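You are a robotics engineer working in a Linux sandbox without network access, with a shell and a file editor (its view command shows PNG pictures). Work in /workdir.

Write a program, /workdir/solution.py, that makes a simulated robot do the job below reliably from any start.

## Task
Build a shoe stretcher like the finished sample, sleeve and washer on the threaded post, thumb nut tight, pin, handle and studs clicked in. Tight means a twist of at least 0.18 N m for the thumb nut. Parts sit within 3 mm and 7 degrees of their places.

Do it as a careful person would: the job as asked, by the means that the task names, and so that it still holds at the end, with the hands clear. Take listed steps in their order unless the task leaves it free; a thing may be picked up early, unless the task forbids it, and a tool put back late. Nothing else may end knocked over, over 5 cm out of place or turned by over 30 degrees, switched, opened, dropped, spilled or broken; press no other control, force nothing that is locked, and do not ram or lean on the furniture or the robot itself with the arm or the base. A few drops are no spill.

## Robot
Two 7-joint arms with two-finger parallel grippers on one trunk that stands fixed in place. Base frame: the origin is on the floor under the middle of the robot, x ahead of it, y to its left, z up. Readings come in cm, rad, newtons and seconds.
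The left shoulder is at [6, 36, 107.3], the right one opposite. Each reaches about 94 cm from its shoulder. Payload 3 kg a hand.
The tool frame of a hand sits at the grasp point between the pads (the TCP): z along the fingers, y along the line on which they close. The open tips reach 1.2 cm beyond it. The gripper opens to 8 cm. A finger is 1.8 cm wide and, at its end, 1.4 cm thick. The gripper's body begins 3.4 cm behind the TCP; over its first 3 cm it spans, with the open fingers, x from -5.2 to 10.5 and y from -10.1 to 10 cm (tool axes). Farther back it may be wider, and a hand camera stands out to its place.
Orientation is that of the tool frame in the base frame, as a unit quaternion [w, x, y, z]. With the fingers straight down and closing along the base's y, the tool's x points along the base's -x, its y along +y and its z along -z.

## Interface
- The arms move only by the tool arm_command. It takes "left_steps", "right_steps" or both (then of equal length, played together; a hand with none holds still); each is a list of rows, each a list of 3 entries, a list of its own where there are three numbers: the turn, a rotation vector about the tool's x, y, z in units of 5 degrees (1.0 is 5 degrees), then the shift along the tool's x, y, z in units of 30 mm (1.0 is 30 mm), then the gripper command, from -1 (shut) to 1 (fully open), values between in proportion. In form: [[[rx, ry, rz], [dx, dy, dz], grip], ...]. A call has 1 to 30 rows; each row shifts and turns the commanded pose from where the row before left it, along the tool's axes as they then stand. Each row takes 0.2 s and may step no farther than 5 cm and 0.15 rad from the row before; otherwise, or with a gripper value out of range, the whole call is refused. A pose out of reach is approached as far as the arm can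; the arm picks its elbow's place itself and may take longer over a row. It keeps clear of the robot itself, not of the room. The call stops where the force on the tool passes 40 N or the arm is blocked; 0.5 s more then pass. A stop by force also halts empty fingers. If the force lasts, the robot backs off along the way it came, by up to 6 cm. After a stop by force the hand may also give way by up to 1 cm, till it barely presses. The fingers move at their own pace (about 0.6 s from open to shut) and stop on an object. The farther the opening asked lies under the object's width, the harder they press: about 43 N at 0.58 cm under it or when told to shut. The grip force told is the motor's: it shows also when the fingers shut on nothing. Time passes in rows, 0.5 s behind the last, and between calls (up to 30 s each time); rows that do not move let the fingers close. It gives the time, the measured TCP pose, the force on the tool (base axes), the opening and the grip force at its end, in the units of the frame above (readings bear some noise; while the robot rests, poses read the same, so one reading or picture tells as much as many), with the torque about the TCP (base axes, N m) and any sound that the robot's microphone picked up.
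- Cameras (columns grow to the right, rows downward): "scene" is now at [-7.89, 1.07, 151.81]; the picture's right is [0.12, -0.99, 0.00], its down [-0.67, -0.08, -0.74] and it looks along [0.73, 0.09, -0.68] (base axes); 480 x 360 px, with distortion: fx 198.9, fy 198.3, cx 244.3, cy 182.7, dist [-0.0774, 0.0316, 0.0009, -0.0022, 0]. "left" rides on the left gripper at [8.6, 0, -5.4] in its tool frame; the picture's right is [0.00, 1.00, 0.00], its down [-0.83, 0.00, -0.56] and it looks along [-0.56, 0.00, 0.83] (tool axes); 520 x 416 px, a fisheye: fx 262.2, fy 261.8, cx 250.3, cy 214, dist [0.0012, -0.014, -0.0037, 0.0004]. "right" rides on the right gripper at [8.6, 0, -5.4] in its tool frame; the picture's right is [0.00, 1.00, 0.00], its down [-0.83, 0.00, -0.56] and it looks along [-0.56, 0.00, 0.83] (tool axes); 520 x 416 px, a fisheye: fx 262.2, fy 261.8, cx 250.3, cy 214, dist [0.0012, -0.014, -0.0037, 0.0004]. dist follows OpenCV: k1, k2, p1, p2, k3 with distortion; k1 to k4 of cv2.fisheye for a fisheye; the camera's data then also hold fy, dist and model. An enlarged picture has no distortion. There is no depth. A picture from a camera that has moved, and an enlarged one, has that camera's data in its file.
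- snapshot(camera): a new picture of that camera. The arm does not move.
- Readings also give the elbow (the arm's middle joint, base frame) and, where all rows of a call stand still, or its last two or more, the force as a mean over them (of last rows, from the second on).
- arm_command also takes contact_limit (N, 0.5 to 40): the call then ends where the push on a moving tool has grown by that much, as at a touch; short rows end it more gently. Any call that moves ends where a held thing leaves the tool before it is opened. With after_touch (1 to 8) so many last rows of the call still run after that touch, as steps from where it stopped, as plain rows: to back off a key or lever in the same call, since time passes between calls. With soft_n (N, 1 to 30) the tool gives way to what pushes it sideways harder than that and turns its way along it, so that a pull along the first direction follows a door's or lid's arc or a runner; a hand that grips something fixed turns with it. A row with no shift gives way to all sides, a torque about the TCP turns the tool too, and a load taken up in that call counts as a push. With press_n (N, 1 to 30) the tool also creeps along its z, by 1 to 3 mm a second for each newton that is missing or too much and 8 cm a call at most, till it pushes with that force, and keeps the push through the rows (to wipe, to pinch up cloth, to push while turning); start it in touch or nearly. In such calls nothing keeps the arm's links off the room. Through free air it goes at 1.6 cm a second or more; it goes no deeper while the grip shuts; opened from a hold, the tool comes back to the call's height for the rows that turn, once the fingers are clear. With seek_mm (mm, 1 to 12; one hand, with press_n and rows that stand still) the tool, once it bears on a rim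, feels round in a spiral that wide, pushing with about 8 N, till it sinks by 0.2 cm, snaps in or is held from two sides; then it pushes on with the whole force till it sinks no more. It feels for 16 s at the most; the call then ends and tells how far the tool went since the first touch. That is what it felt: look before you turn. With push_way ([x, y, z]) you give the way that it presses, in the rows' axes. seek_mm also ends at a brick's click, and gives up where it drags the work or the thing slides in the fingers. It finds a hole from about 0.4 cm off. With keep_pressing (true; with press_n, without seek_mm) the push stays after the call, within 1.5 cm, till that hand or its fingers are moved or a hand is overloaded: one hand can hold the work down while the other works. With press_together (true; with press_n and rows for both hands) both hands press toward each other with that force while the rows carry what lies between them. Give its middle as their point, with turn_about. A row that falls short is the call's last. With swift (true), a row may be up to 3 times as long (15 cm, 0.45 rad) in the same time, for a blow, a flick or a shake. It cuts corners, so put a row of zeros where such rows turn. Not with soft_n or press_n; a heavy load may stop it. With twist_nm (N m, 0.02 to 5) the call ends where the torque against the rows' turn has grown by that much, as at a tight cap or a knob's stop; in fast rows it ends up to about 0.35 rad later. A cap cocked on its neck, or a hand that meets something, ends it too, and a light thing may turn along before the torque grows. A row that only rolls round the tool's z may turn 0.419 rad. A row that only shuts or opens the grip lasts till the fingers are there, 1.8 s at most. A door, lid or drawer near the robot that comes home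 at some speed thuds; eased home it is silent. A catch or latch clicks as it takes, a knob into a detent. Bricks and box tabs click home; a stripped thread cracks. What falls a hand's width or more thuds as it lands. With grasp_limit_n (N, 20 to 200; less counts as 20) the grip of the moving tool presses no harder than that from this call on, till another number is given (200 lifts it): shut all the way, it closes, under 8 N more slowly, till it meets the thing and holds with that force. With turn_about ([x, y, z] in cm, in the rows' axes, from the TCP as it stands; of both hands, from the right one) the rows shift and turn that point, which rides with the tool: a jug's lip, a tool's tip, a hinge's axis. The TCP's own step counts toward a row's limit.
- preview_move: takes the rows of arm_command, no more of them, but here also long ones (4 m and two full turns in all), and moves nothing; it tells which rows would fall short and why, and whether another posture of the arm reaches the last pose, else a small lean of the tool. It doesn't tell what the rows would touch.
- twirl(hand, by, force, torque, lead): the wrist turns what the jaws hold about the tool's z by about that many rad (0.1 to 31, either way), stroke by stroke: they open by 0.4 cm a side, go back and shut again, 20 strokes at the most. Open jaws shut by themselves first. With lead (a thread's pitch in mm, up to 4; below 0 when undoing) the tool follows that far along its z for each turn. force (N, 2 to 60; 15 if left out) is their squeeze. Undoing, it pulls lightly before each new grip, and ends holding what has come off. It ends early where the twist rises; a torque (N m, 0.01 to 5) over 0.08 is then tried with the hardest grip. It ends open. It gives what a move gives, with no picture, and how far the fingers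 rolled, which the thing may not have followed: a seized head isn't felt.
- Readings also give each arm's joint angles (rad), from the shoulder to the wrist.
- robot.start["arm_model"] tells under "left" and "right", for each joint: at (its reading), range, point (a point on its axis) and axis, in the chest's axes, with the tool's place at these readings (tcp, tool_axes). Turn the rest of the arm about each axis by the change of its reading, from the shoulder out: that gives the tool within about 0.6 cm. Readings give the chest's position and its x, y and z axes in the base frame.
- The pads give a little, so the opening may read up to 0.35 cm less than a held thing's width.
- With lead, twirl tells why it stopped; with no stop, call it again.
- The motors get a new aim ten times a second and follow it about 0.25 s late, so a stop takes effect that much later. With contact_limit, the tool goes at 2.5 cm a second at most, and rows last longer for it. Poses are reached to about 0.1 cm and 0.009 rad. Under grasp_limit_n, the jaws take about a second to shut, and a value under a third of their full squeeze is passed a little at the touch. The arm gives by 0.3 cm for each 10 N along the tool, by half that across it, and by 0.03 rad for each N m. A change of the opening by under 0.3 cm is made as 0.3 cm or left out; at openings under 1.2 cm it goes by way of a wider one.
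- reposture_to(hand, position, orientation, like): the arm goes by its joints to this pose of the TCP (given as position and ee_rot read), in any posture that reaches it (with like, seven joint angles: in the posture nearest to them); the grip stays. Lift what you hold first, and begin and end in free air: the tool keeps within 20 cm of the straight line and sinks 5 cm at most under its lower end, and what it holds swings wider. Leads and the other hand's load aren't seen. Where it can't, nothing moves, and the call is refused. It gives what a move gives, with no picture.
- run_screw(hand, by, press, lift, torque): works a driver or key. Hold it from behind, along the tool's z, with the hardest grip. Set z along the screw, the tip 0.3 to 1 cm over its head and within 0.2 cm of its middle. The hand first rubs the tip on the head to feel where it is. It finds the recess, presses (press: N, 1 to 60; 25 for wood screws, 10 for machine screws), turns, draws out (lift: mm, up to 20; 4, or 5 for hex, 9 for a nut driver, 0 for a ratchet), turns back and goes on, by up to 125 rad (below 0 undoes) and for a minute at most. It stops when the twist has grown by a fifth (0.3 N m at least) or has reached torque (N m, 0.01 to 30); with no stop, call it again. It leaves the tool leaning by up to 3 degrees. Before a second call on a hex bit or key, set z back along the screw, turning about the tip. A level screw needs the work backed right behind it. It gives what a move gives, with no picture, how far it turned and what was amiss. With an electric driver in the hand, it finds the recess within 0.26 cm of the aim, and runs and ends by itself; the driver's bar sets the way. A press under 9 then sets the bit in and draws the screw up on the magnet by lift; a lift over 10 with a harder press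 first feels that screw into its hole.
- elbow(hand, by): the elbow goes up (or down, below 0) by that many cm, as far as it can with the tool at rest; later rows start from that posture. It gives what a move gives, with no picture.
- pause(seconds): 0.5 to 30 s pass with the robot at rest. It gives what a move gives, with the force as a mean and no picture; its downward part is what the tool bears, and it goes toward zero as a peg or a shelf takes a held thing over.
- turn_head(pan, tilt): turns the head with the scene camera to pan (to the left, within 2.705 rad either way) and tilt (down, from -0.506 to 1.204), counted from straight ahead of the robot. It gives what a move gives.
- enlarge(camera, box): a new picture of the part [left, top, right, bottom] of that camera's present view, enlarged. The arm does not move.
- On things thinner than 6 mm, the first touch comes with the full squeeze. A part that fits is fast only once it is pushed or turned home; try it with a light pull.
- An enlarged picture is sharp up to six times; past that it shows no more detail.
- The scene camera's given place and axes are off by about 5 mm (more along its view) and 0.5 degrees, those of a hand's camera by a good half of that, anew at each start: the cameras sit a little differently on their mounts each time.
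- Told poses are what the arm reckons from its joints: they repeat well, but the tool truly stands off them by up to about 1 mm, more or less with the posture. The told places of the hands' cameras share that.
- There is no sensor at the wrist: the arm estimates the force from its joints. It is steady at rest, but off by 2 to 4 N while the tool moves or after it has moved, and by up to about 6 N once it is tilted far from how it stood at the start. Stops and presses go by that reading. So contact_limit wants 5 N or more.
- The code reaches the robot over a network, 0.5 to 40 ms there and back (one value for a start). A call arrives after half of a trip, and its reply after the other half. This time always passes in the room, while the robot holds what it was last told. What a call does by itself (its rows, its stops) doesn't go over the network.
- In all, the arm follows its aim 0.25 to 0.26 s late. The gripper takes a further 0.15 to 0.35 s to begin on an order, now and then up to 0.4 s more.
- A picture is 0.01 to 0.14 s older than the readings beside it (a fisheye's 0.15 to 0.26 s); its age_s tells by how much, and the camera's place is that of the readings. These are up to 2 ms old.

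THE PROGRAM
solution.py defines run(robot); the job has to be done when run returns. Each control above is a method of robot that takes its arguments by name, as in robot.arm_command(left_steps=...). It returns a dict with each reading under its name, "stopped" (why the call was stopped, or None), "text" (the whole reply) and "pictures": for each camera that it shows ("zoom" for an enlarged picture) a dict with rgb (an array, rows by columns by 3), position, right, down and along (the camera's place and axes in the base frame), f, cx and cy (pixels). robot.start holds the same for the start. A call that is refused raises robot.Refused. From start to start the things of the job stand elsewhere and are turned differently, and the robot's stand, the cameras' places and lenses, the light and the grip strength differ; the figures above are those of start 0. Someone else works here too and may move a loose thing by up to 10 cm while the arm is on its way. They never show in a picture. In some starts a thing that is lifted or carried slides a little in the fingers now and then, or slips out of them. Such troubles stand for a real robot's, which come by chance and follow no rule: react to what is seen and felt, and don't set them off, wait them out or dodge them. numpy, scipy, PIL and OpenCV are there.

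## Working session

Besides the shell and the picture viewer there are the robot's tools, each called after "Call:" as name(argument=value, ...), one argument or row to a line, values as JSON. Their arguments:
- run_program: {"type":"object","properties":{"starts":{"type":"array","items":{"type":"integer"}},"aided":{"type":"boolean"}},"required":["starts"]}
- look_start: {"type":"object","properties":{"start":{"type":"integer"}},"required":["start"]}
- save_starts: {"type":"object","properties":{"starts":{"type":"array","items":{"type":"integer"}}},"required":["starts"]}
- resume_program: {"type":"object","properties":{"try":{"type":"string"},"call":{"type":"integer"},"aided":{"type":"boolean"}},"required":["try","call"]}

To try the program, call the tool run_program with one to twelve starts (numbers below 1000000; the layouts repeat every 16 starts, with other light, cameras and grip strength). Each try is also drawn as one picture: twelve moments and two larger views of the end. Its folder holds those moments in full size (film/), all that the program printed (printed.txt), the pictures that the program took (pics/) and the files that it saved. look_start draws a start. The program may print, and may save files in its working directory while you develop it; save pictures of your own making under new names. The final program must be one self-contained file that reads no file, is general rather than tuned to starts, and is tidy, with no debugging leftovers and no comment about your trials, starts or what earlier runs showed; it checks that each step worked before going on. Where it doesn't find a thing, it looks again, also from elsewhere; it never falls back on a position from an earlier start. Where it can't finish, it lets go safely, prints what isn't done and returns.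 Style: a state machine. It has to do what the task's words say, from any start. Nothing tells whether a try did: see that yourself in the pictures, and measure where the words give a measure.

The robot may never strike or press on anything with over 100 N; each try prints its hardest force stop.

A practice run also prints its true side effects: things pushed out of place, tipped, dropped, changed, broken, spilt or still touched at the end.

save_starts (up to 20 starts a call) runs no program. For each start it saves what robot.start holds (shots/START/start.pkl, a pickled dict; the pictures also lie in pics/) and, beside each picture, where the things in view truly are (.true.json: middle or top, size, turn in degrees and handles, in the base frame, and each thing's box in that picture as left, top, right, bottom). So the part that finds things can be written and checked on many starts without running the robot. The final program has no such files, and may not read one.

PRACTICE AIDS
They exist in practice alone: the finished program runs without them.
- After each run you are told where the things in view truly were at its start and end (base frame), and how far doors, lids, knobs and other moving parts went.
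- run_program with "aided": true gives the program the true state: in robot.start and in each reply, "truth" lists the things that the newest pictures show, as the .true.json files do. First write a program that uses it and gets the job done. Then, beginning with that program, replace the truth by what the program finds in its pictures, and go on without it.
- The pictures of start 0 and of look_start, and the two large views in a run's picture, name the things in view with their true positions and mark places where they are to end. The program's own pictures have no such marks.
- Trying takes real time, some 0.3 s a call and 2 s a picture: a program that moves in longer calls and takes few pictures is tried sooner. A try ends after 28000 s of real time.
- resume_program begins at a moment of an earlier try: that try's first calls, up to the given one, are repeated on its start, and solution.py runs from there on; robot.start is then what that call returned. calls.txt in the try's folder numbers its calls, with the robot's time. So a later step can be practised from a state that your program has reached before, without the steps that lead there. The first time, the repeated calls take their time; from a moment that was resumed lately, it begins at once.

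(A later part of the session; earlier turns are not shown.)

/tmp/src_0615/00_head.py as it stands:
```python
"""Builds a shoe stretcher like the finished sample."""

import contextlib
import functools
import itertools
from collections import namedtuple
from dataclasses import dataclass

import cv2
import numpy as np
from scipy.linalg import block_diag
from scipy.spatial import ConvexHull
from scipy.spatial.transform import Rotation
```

```bash
tail -n +14 /tmp/bash_jobs.1000/ec384d4d8a01/stdout | cut -c1-200
```

```text
export OMP_NUM_THREADS=1 OPENBLAS_NUM_THREADS=1
python3 /workdir/dev/mock.py -q $(seq $1 2 $2) > /tmp/m1 2>&1 & python3 /workdir/dev/mock.py -q $(seq $(($1+1)) 2 $2) > /tmp/m2 2>&1; wait; cat /tmp/m1 /tmp/m2 | sort -n | sed "s/'reach right handle'/
100 bridge:0 ok 332s cpu 22   321.0 handl:L9>58,13 frame:L7>65,-2
119 bridge:0 ok 374s cpu 23   21.6 bridg:R6>69,6 handl:R13>67,13
124 heel:1 ok 341s cpu 19   19.7 heel:R12>60,-33 handl:R19>58,-32
105 heel:1 ok 386s cpu 16   32.5 heel:R12>74,-28 handl:R43>69,-24
125 heel:2 TODO ['heel'] 191s cpu 34   73.8 handl:R22>74,-18 site here 58.5 !!there is no way to put the heel on
106 heel:2 TODO ['nut'] 157s cpu 21   60.2 site here 53.0 !!there is no way to put the nut on
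126 heel:3 TODO ['heel'] 166s cpu 36   72.0 handl:R31>58,-19 site here 59.7 !!there is no way to put the heel on
107 heel:3 TODO ['heel'] 347s cpu 28   365.5 nut:R0>62,-13 frame:L7>57,15 heel:R-1>59,-20
127 heel:4 TODO ['nut'] 175s cpu 20   324.4 frame:R22>62,3 !!there is no free way for the hand
108 heel:4 ok 339s cpu 20   65.5 heel:R34>60,-31 handl:R19>54,-28
136 left toe:1 TODO ['right toe'] 176s cpu 27   69.8 Ltoe:L-1>78,15
117 left toe:1 ok 365s cpu 24   27.4 Ltoe:L20>40,29 Ltoe:R2>38,29 handl:L13>47,-16
118 left toe:2 ok 419s cpu 30   1220.2 Ltoe:L24>71,29 handl:R16>68,-22 frame:L57>73,16 Ltoe:L2>73,28
137 left toe:2 ok 431s cpu 43 {'reach l left toe fetch'}  32.1 Ltoe:L24>76,25 site here 29.0 Ltoe:L24>72,29 Ltoe:L2>75,23 handl:R43>69,-24
121 nut:1 ok 405s cpu 31   74.2 heel:R0>68,-28 nut:R11>76,-28 handl:R43>69,-24
102 nut:1 ok 423s cpu 28   1225.7 Ltoe:L4>65,-20 frame:L67>72,24 nut:R11>66,-24 handl:R7>78,-8
122 nut:2 ok 301s cpu 16   11.6 heel:R8>57,-31
103 nut:2 ok 355s cpu 21   63.5 heel:R0>65,-25 handl:R13>63,-21
104 nut:3 ok 336s cpu 17   64.6 handl:R34>80,-26
123 nut:3 ok 350s cpu 26   367.1 frame:L7>54,14 heel:R1>58,-24 nut:R7>52,-20
109 pin:0 ok 348s cpu 21   36.9 pin:L12>62,17 handl:R22>74,-20
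128 pin:0 ok 377s cpu 20   30.3 heel:R10>66,-10 pin:L7>65,-8 handl:R16>70,-16
129 pin:1 ok 356s cpu 22   64.9 pin:L19>62,13 handl:R13>63,-32
110 pin:1 ok 373s cpu 25   77.5 Rtoe:L0>67,-2 pin:L19>50,-8 handl:R13>52,-1 handl:R31>60,-17
130 right stud:0 TODO ['right stud'] 389s cpu 33   108.6 heel:R0>58,-25 Rstud:R-1>64,-2
111 right stud:0 TODO ['right stud'] 400s cpu 36   365.6 frame:L42>60,7 handl:R7>58,-25 Rstud:L-1>51,6
131 right stud:1 TODO ['right stud'] 448s cpu 148   373.2 Rstud:L22>66,15 frame:R1>72,3 handl:L15>68,18 site here 50.7 Rstud:L12>68,17 site here 50.6 Rstud:L12>70,15
112 right stud:1 TODO ['right stud'] 452s cpu 30   73.2 heel:R10>66,-10 handl:R16>70,-16 Rstud:L-1>67,7
132 right stud:2 TODO ['right stud'] 411s cpu 173   370.1 handl:R37>58,-35 frame:R0>69,-2 site here 50.8 Rstud:L31>62,6 site here 50.6 Rstud:L7>62,2 Rstud:L7>62,6
113 right stud:2 TODO ['right stud'] 438s cpu 40   64.9 handl:R13>63,-32 Rstud:R-1>68,-4
134 right toe:1 TODO ['right toe'] 234s cpu 39   1220.2 Ltoe:L14>82,20 handl:R16>68,-22 frame:L57>73,16 Rtoe:L-1>75,25
115 right toe:1 TODO ['right toe'] 97s cpu 132   324.7 sleev:R0>68,-5 site here 324.8 handl:R15>66,15 frame:R0>73,-7 site here 19.3 !!there is no way to put the right toe on
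135 right toe:2 TODO ['right toe'] 175s cpu 23   64.9 Rtoe:L-1>76,26
116 right toe:2 TODO ['right toe'] 200s cpu 77   328.1 frame:R0>64,2 Rtoe:L-1>70,10
133 sleeve:1 TODO ['sleeve'] 10s cpu 28   30.6 !!there is no way to put the sleeve on
114 sleeve:1 ok 330s cpu 23   62.8 Rtoe:L0>54,17 heel:R0>58,-25
101 washer:0 ok 309s cpu 13   25.5 handl:L13>47,-16
120 washer:0 ok 364s cpu 19   22.7 washe:R6>68,13 handl:R34>80,-26
```

```bash
cd /workdir && ls && wc -l src/*.py
```

```text
build.py
dev
pics
runs
shots
solution.py
src
start0
tab.py
tab2.py
    16 src/00_head.py
    90 src/10_geometry.py
   169 src/20_shapes.py
   230 src/25_parts.py
   258 src/30_vision.py
   145 src/32_search.py
    64 src/35_chain.py
    52 src/38_clearance.py
   229 src/40_arm.py
   165 src/50_bench.py
   345 src/60_planner.py
   517 src/80_job.py
  2280 total
```

```bash
cd /workdir && cat src/00_head.py src/10_geometry.py src/20_shapes.py
```

```text
"""Builds a shoe stretcher like the finished sample."""

import contextlib
import functools
import itertools
import re
from collections import namedtuple
from dataclasses import dataclass

import cv2
import numpy as np
from scipy.linalg import block_diag
from scipy.spatial import ConvexHull
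from scipy.spatial.transform import Rotation


# ---------------------------------------------------------------- geometry

X, Y, Z = np.eye(3)
SAME = np.eye(4)
DOWN = np.diag([-1.0, 1.0, -1.0, 1.0])


def unit(v):
    return v / (np.linalg.norm(v, axis=-1, keepdims=True) + 1e-12)


def pose(p=(0, 0, 0), R=None):
    T = np.eye(4)
    T[:3, 3] = p
    if R is not None:
        T[:3, :3] = R
    return T


def turn(v):
    """The pose that only turns, by the rotation vector v."""
    return pose(R=cv2.Rodrigues(np.asarray(v, float))[0])


def rotvec(T):
    return Rotation.from_matrix(T[:3, :3]).as_rotvec()


def inverse(T):
    return pose(-T[:3, :3].T @ T[:3, 3], T[:3, :3].T)


def apply(T, points):
    return np.asarray(points, float) @ T[:3, :3].T + T[:3, 3]


def about(point, v):
    """The motion that turns by the rotation vector v round a point."""
    return pose(point) @ turn(v) @ pose(-np.asarray(point, float))


def angle_between(a, b):
    return np.arctan2(np.linalg.norm(np.cross(a, b)), np.dot(a, b))


def swing(a, b):
    """The shortest rotation vector that takes direction a to direction b."""
    return unit(np.cross(a, b)) * angle_between(a, b)


def wrap(angle, period=2 * np.pi):
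    return (angle + period / 2) % period - period / 2


def yaw_of(T):
    return np.arctan2(T[1, 0] - T[0, 1], T[0, 0] + T[1, 1])


def flat(x, y, z, yaw):
    return pose((x, y, z)) @ turn(Z * yaw)


def raised(T, height):
    return pose(Z * height) @ T


def blend(A, B, share):
    return pose(A[:3, 3] + share * (B[:3, 3] - A[:3, 3]),
                (A @ turn(share * rotvec(inverse(A) @ B)))[:3, :3])


def apart(A, B):
    """Distance and angle between two poses."""
    return np.linalg.norm(A[:3, 3] - B[:3, 3]), np.linalg.norm(rotvec(inverse(A) @ B))


def nearest(poses, T):
    """Of the poses, the one that is turned least from T."""
    return min(poses, key=lambda P: apart(P, T)[1])


def spread(poses, points):
    """The points as each of the poses places them."""
    return points @ poses[:, :3, :3].transpose(0, 2, 1) + poses[:, None, :3, 3]


def placed(T, bodies):
    return [(shape, T @ P) for shape, P in bodies]


# ---------------------------------------------------------------- shapes

WOOD, BRASS, RED, BLUE, STEEL, BLACK = range(6)


def box(xs, ys, zs):
    return np.array(list(itertools.product(xs, ys, zs)), float)


def in_box(points, low, high):
    return ((points > low) & (points < high)).all(-1)


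def circle(radius, z, x=0.0, y=0.0, sides=24):
    a = np.arange(sides) * 2 * np.pi / sides
    return np.stack([x + radius * np.cos(a), y + radius * np.sin(a), np.full(sides, z)], 1)


def lathe(profile, x=0.0, y=0.0, sides=24):
    """The corners of a round solid, from its (radius, height) pairs."""
    return np.vstack([circle(r, z, x, y, sides) for r, z in profile])


class Shape:
    """A rigid thing: convex solids (corners, material) and the rims of its
    holes (outline, normal, material), with points along all their edges."""

    SPACING = 0.15

    def __init__(self, solids, rims=()):
        self.corners = np.vstack([s[0] for s in solids] + [r[0] for r in rims])
        self.solids, self.rims, edges, first = [], rims, [], 0
        for owner, (corners, material) in enumerate(solids):
            hull = ConvexHull(corners)
            self.solids.append((corners, np.unique(hull.equations.round(5), axis=0), material))
            normals = hull.equations[:, :3]
            for i, (face, neighbours) in enumerate(zip(hull.simplices, hull.neighbors)):
                for k, j in enumerate(neighbours):
                    if i < j and normals[i] @ normals[j] < 0.99999:
                        edges.append((first + face[k - 1], first + face[k - 2],
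                                      normals[i], normals[j], material, owner))
            first += len(corners)
        for outline, normal, material in rims:
            edges += [(first + k, first + (k + 1) % len(outline), normal, normal, material, -1)
                      for k in range(len(outline))]
            first += len(outline)
        self._sample_edges(*(np.array(column) for column in zip(*edges)))
        self.low, self.high = self.corners.min(0), self.corners.max(0)
        self.middle = (self.low + self.high) / 2
        self.radius = np.linalg.norm(self.corners - self.middle, axis=1).max()

    def _sample_edges(self, a, b, side_a, side_b, material, owner):
        span = self.corners[b] - self.corners[a]
        length = np.linalg.norm(span, axis=1)
        count = np.ceil(length / self.SPACING).astype(int)
        edge = np.repeat(np.arange(len(a)), count)
        share = np.concatenate([(np.arange(n) + 0.5) / n for n in count])
        points = self.corners[a[edge]] + share[:, None] * span[edge]
        outside = np.ones(len(points), bool)
        for k, (_, planes, _) in enumerate(self.solids):
            buried = (points @ planes[:, :3].T + planes[:, 3]).max(1) < 0.005
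            outside &= ~buried | (owner[edge] == k) | (owner[edge] < 0)
        edge = edge[outside]
        self.anchors = a[edge], b[edge], share[outside]  #DEV
        self.points, self.tangents = points[outside], unit(span)[edge]
        self.sides = side_a[edge], side_b[edge]
        self.lengths, self.materials = (length / count)[edge], material[edge]
        self.owners, self.on_rim = owner[edge], owner[edge] < 0
        self.sharp = self.on_rim | ((side_a * side_b).sum(1)[edge] < 0.62)

    def probe(self, points, margin):
        """The material that lies within the margin of each point, or -1."""
        found = np.full(len(points), -1)
        near = np.flatnonzero(in_box(points, self.low - margin, self.high + margin))
        for corners, planes, material in self.solids if len(near) else ():
            close = near[in_box(points[near], corners.min(0) - margin, corners.max(0) + margin)]
            found[close[(points[close] @ planes[:, :3].T + planes[:, 3]).max(1) < margin]] = material
        return found


# The frame's own axes: the origin on the table under the post, y toward the toe.
PLATE_TOP, RAIL_TOP, POST_TOP, DOWEL_TOP = 0.3, 1.8, 4.83, 3.73
DOWEL_X, STUD_X, STUD_Y = 1.9, 1.7, 4.2
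PIN_Y, HANDLE_Y, RAIL_TIP_Y = -12.5, -17.6, -18.9


def frame_shape():
    sheet = (PLATE_TOP - 0.04, PLATE_TOP - 0.01)
    solids = [box((-2.49, 2.49), (-2.99, 4.98), sheet),
              box((-1.1, 1.1), (-8.47, -2.99), sheet),
              box((-0.69, 0.69), (-3.98, -2.62), (sheet[1], 1.26)),
              np.vstack([box((-0.69, 0.69), (-18.44, -2.62), (1.26, RAIL_TOP)),
                         box((-0.4, 0.4), (RAIL_TIP_Y,), (1.4, 1.66))]),
              box((-1.08, 1.08), (-9.94, -9.51), (0.96, 2.18)),
              lathe([(0.29, sheet[1]), (0.29, POST_TOP - 0.16), (0.205, POST_TOP)], sides=16)]
    for side in (-1, 1):
        for x, y, top in ((DOWEL_X, 0, DOWEL_TOP), (STUD_X, STUD_Y, 1.21)):
            solids.append(lathe([(0.3, sheet[1]), (0.3, top - 0.22), (0.183, top)], side * x, y, 16))
    return Shape([(corners, STEEL) for corners in solids],
                 [(circle(0.373, RAIL_TOP, 0, y), Z, STEEL) for y in (PIN_Y, HANDLE_Y)])


def bores(radius, height, places, material):
    """The rims at both ends of upright holes."""
    return [(circle(radius, z, x, y), normal, material)
            for x, y in places for z, normal in ((height, Z), (0, -Z))]


def ring_shape(radius, height, bore, material):
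    return Shape([(lathe([(radius, 0), (radius, height)]), material)],
                 bores(bore, height, [(0, 0)], material))


def toe_shape(side):
    sections = []
    for y, outer in zip((-1.8, -0.3, 0.6, 1.5, 2.4, 3.4, 4.4, 5.4, 6.0, 7.3, 8.6, 9.98),
                        (2.99, 3.0, 3.23, 3.42, 3.53, 3.47, 3.27, 3.01, 2.77, 2.1, 1.37, 0.62)):
        inner = np.interp(y, (-1.8, 9.98), (0.93, 0.12))
        top = np.interp(y, (6.0, 9.98), (2.8, 0.84))
        sections.append([(side * (inner + (outer - inner) * out), y, top * up) for out, up in (
            (0, 0), (0, 1), (1.008, 0), (1.0, 0.42), (0.951, 0.7), (0.77, 1))])
    sections = np.array(sections)
    return Shape([(piece.reshape(-1, 3), WOOD) for piece in (sections[:2], sections[1:])],
                 bores(0.351, 2.8, [(side * DOWEL_X, 0), (side * STUD_X, STUD_Y)], WOOD))


def heel_shape():
    corners = [(side * half * narrowing, y, z) for side in (-1, 1)
               for y, half in ((-2.5, 1.23), (-2, 1.71), (-1.3, 2.08), (-0.4, 2.295), (2.5, 2.3))
               for z, narrowing in ((0, 1), (2.0, 1), (3.03, 0.963), (4.0, 0.752))]
    mouths = [(np.array([(-0.776, y, 1.2), (0.776, y, 1.2), (0.776, y, 1.89), (-0.776, y, 1.89)]),
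               Y * np.sign(y), WOOD) for y in (-2.5, 2.5)]
    return Shape([(np.array(corners), WOOD)], [(circle(0.358, 4.0), Z, WOOD)] + mouths)


def shank(top, length):
    return lathe([(0.29, top), (0.29, top - length + 0.19), (0.175, top - length)], sides=16)


def handle_shape():
    bar = lathe([(0.6, -3.2), (0.802, -2.89), (0.802, 2.89), (0.6, 3.2)])[:, [2, 0, 1]]
    return Shape([(bar, WOOD), (lathe([(0.396, -2.39), (0.396, 0)], sides=16), STEEL),
                  (lathe([(0.646, -3.0), (0.646, -2.6), (0.396, -2.39)], sides=16), STEEL),
                  (shank(-3.0, 1.2), STEEL)])


SHAPES = {
    "frame": frame_shape(),
    "sleeve": ring_shape(0.704, 2.7, 0.344, BRASS),
    "left toe": toe_shape(-1),
    "right toe": toe_shape(1),
    "bridge": Shape([(box((-2.69, 2.69), (-0.89, 0.89), (0, 0.35)), BLUE)],
                    bores(0.382, 0.35, [(-DOWEL_X, 0), (0, 0), (DOWEL_X, 0)], BLUE)),
    "washer": ring_shape(0.9, 0.25, 0.35, STEEL),
    "nut": Shape([(lathe([(1.4, 0.5), (1.4, 1.4)], sides=12), BRASS),
                  (lathe([(0.7, 0), (0.7, 0.5)]), BRASS)], bores(0.328, 1.4, [(0, 0)], BRASS)),
    "heel": heel_shape(),
    "pin": Shape([(lathe([(0.845, 0), (0.845, 1.03), (0.756, 1.19)]), BLACK),
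                  (shank(0, 2.8), STEEL)]),
    "handle": handle_shape(),
    "stud": Shape([(lathe([(0.897, 0), (0.897, 0.7), (0.66, 1.055), (0.36, 1.185)]), RED),
                   (shank(0, 0.9), RED)]),
    "peg block": Shape([(box((-13.45, 13.45), (-1.79, 1.79), (0, 2.2)), WOOD),
                        (box((10.55, 11.75), (-1.79, 1.79), (2.2, 2.9)), WOOD)],
                       [(circle(0.37, 2.2, x), Z, WOOD) for x in (4.5, -2.0, -6.8, -11.5)]),
    "rest block": Shape([(box((-1.49, 1.49), (-1.99, 1.99), (0, 1.2)), WOOD)]),
}
```

```bash
cd /workdir && cat src/25_parts.py
```

```text
# ---------------------------------------------------------------- parts

TABLE = 76.0
TILTS, STEEP = (0, 15, -15, -23, 30, -30, 45), (-30, 45)
PAD_MIDDLE, PAD_HALF = 0.33, 0.88
AROUND = np.array([turn(Z * k * np.pi / 6) for k in range(12)])

# The tool's pose in a part's axes, the width between the pads, how much the grasp
# is disliked, and whether the fingertips have to feel for what the part lies on.
Grasp = namedtuple("Grasp", "tool width cost shallow")


def grasps(width, xy, floor, yaws, tilts=TILTS, rest=SAME, cost=0.0):
    """Grasps from above on a part at rest, with the fingertips down to the height floor."""
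    result = []
    for yaw, tilt in itertools.product(np.radians(yaws), np.radians(tilts)):
        height = floor + PAD_HALF * (np.cos(tilt) + abs(np.sin(tilt)))
        tool = flat(*xy, height, yaw) @ DOWN @ turn(Y * tilt) @ pose(-Z * PAD_MIDDLE)
        result.append(Grasp(inverse(rest) @ tool, width, cost, 0 < floor < 0.1))
    return tuple(result)


@dataclass(eq=False)
class Kind:
    """What is known beforehand about a thing."""

    shape: Shape
    turns: int = 1                     # it is the same so many times in a turn about its z
    smooth: bool = False               # such a turn cannot be seen at all
    rests: tuple = (SAME,)             # how it may lie on the table
    landings: tuple = ((SAME, SAME),)  # how it may be let go there, and how it then lies
    twin: np.ndarray = None            # another way up in which it looks much the same
    spare: bool = True                 # it may be laid aside to make room
    grasps: tuple = ()
    seat: tuple = None                 # its place in the frame's axes
    way: tuple = (0, 0, 1)             # from where it comes to its seat
    entry: float = 0.0                 # how far from its seat it meets the frame
    loose: float = 0.0                 # how far from its seat it may be let go
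    fastening: str = None

    @property
    def alike(self):
        return AROUND[::12 // self.turns]

    def fallen(self, T):
        """Whether it lies in none of the ways in which it would be laid aside."""
        ups = np.vstack([(resting @ self.alike)[:, 2, :3] for _, resting in self.landings])
        return self.spare and (ups @ T[2, :3]).max() < 0.5

    def before_seat(self, distance):
        return pose(self.seat + np.multiply(self.way, distance))

    def way_left(self, T):
        return (T[:3, 3] - self.seat) @ self.way

    def leeway(self, T, shift, spin, axes=SAME):
        """The freedom of a fit near the pose T, without the turn that cannot be seen."""
        basis = freedom(shift, spin, axes)
        basis[3:] -= self.smooth * np.outer(T[:3, 2], T[:3, 2]) @ basis[3:]
        return basis

    def resting_leeway(self, T, shift, rise):
        spin = min(75 * shift / self.shape.radius, 10)
        if T[2, 2] > 0.9995:
            return self.leeway(T, (shift, shift, rise), (0.25, 0.25, spin))
        return self.leeway(T, (shift, shift, max(rise, 0.12)), (4, 4, spin))


def lying(name, tip, spin=0.0, axis=Y):
    """A thing on the table, spun about its own z and then tipped, both by some degrees."""
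    T = turn(axis * np.radians(tip)) @ turn(Z * np.radians(spin))
    return raised(T, -apply(T, SHAPES[name].corners)[:, 2].min())


def toe_kind(name, side):
    """A toe that has fallen over is righted by way of standing it on its rear end."""
    def across(skew):
        return side * skew - 90, side * skew + 90

    on_side, on_top, on_end = lying(name, -side * 90, -side * 3.93), lying(name, 180), lying(name, 90, axis=X)
    return Kind(SHAPES[name], rests=(SAME, on_side, on_top), landings=((SAME, SAME), (on_end, on_end)),
                grasps=grasps(2.9, (side * 2.05, 2.9), 1.2, across(4))
                + grasps(2.1, (side * 1.95, -1.8), 1.7, across(2), (0,), cost=1.5)
                + grasps(2.1, (side * 1.95, -1.95), 1.7, across(2), (15, -15), cost=3.0)
                + grasps(2.8, (-side * 1.4, 2.6), 0.3, across(0), STEEP, on_side)
                + grasps(2.9, (-side * 2.05, 2.9), 1.0, across(-4), STEEP, on_top),
                seat=(0, 0, PLATE_TOP), entry=DOWEL_TOP - PLATE_TOP, loose=0.25)


def peg_kind(name, width, floor, head, tips, **more):
    """A round part that is taken by its head, upright or as it lies when tipped by one of
    the angles. It may be laid down in the first of these ways."""
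    rests = tuple(lying(name, tip) for tip in tips)
    holds = grasps(width, (0, 0), floor, (0,))
    for rest in rests[tips[0] == 0:]:
        holds += grasps(width, apply(rest, Z * head)[:2], 0.12, (0, 180), (0, -15, -27, 30, 45), rest, 1.0)
    landings = tuple((lying(name, tips[0] + short), rests[0]) for short in (0, 24)[:1 + (180 in tips)])
    return Kind(SHAPES[name], 12, True, rests, landings, grasps=holds, **more)


def nut_kind():
    """A nut that lies upside down is righted by way of standing it on its rim."""
    on_rim, on_top = lying("nut", 90, 15), lying("nut", 180, 15)
    return Kind(SHAPES["nut"], 12, rests=(SAME, on_top, lying("nut", 37.5, 15), on_rim),
                landings=((SAME, SAME), (lying("nut", 15, 15), lying("nut", 0, 15)), (lying("nut", 105, 15), on_rim)),
                grasps=grasps(2.7, (0, 0), 0.4, (15,), (0,)) + grasps(2.7, (0, 0), 0.2, (15,), TILTS[1:])
                + grasps(2.7, (0.95, 0), 0.2, (0, 180), STEEP, on_rim, 1.0)
                + grasps(2.7, (0, 0), 0.12, (0,), STEEP, on_top), twin=lying("nut", 180),
                seat=(0, 0, 3.7), entry=POST_TOP - 3.7, loose=0.75, fastening="thread")


def heel_kind():
    return Kind(SHAPES["heel"], rests=(SAME, *(lying("heel", 90, axis=axis) for axis in (X, -X, Y, -Y))),
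                grasps=grasps(4.6, (0, 0.6), 1.3, (90, -90)) + grasps(5.0, (0, 0), 2.4, (0, 180), cost=1.0)
                + grasps(4.6, (0, 0.2), 1.1, (90, -90), (-35, 55), cost=2.0)
                + grasps(5.0, (0, 0), 1.1, (0, 180), (-35, 55), cost=2.0),
                seat=(0, PIN_Y, 0), way=(0, -1, 0), entry=PIN_Y + 2.5 - RAIL_TIP_Y)


def handle_kind():
    def resting(height, dip, lean=0.0):
        return pose(Z * height) @ turn(Y * np.radians(lean)) @ turn(X * np.radians(90 - dip))

    level, propped = resting(0.8, 3), resting(2.5, 33)
    leaning = [resting(height, dip, side * lean) for side in (-1, 1)
               for height, dip, lean in ((1.5, 14, 13), (2.3, 33, 26))]
    holds = grasps(1.6, (0, 0), -0.7, (0,)) + grasps(6.4, (0, 0), 0.2, (90, -90), (0, -22, 30), level)
    for x in (-1.9, 1.9):
        holds += grasps(1.6, (x, 0), 0.2, (0, 180), (0, -22, 30), level)
        holds += grasps(1.6, (1.55 * x, 0), 0.3, (0, 180), (0, -22, 30), level, cost=1.5)
        holds += grasps(1.6, (x, 0), 1.9, (0, 180), (0, -25, 25), propped)
    return Kind(SHAPES["handle"], 2, rests=(level, propped, *leaning), grasps=holds,
                landings=((level, level), (propped, level)), seat=(0, HANDLE_Y, RAIL_TOP + 3.0),
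                entry=1.2, loose=0.3, fastening="click")


def stud_kind(side):
    return peg_kind("stud", 1.8, 0.13, 0.5, (90, 124, 180), spare=False,
                    seat=(side * STUD_X, STUD_Y, 3.1), entry=0.9, loose=0.5, fastening="click")


# The parts in the order in which they go on the frame.
PARTS = {
    "sleeve": peg_kind("sleeve", 1.4, 1.5, 2.2, (0, 90),
                       seat=(0, 0, PLATE_TOP), entry=POST_TOP - PLATE_TOP, loose=2.2),
    "right toe": toe_kind("right toe", 1),
    "left toe": toe_kind("left toe", -1),
    "bridge": Kind(SHAPES["bridge"], 2, rests=(SAME, pose(Z * 1.2)),
                   grasps=grasps(5.4, (0, 0), -0.2, (90,), TILTS[:-1])
                   + grasps(1.8, (0, 0), 0.06, (0,), (0,), cost=1.5)
                   + grasps(5.4, (0, 0), 0.06, (90,), (0,), cost=2.0),
                   seat=(0, 0, 3.1), entry=POST_TOP - 3.1, loose=0.4),
    "washer": Kind(SHAPES["washer"], 12, True, rests=(SAME, pose(Z * 2.2)),
                   grasps=grasps(1.8, (0, 0), -0.25, (0,), TILTS[:-1])
                   + grasps(1.8, (0, 0), 0.05, (0,), (0,), cost=2.0),
                   seat=(0, 0, 3.45), entry=POST_TOP - 3.45, loose=0.85),
    "nut": nut_kind(),
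    "heel": heel_kind(),
    "pin": peg_kind("pin", 1.7, 0.15, 0.7, (84, 180), spare=False,
                    seat=(0, PIN_Y, 4.0), entry=2.8, loose=1.2, fastening="click"),
    "handle": handle_kind(),
    "right stud": stud_kind(1),
    "left stud": stud_kind(-1),
}


def assembly(before=None):
    """The frame with the parts that come before the named one, or with all."""
    names = itertools.takewhile(lambda name: name != before, PARTS)
    return [(SHAPES["frame"], SAME)] + [(PARTS[name].shape, pose(PARTS[name].seat)) for name in names]


def joined(bodies):
    """Several bodies as one thing."""
    return Kind(Shape([(apply(T, corners), material) for shape, T in bodies
                       for corners, _, material in shape.solids]))


@functools.lru_cache(maxsize=None)
def stage(before=None):
    return joined(assembly(before))


FIXED = {
    "sample": stage(),
    "peg block": Kind(SHAPES["peg block"]),
    "rest block": Kind(SHAPES["rest block"], 2),
}
KINDS = {
    **FIXED,
    "frame": Kind(SHAPES["frame"], grasps=grasps(1.4, (0, -5.2), 0.7, (90, -90))
                  + grasps(1.4, (0, -7.7), 0.7, (90, -90), cost=1.0)
                  + grasps(0.6, (0, 0), 2.9, (0, 20, -20, 160, 180, 200), cost=2.0)),
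    **PARTS,
}

# How one hand may hold the rail while the other turns the nut, and the room that that one sweeps.
RAIL_HOLDS = grasps(1.4, (0, -17.0), 0.7, (90,), (-10, -20, -30)) + grasps(1.4, (0, -17.0), 0.7, (-90,), (45,))
HAND_ROOM = Shape([(lathe([(11.5, 0), (11.5, 3)]), BLACK)])
TURNING_ROOM = Shape([(lathe([(4.8, 4.0), (10.5, 8.8), (10.5, 35)]), BLACK)])

# Where things are kept while they wait: on what, and at which pose in its axes.
STUD_HOLES = [("peg block", pose((x, 0, 2.2))) for x in (-6.8, -11.5)]
HOMES = {
    "washer": [("peg block", pose((11.2, 0, 2.9)))],
    "pin": [("peg block", pose((-2.0, 0, 2.8)))],
    "handle": [("peg block", pose((4.5, 0, 5.2)) @ T) for T in AROUND[:6]],
    "right stud": STUD_HOLES,
    "left stud": STUD_HOLES[::-1],
    "rest block": [("bridge", pose(-Z * 1.2))],
}


@functools.lru_cache(maxsize=None)
def stocked_block(*names):
    return joined([(SHAPES["peg block"], SAME)] + [(PARTS[name].shape, HOMES[name][0][1]) for name in names])


# What stands in line with the sample and behind it, in its axes: its sign, the
# stacks of shoe boxes, and the things on the desk.
BACKDROP = Shape([(box((-1.1, 3.1), (-31.6, -22.4), (0, 3.6)), BLACK),
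                  (box((-1.0, 30), (-110, -34), (0, 27.5)), BLACK),
                  (box((6, 30), (-34, 16), (0, 6)), BLACK)])

# The room that the work takes on the table, in the frame's axes, and points all over it.
WORK_ROOM = Shape([(box((-5.5, 5.5), (-24.5, 10.5), (0, 3)), BLACK)])
WORK_ZONE = np.vstack([box(np.linspace(-3.6, 3.6, 7), np.linspace(-2, 10, 11), [0.9]),
                       box(np.linspace(-3.2, 3.2, 6), np.linspace(-24, -3, 19), [0.9])])
```

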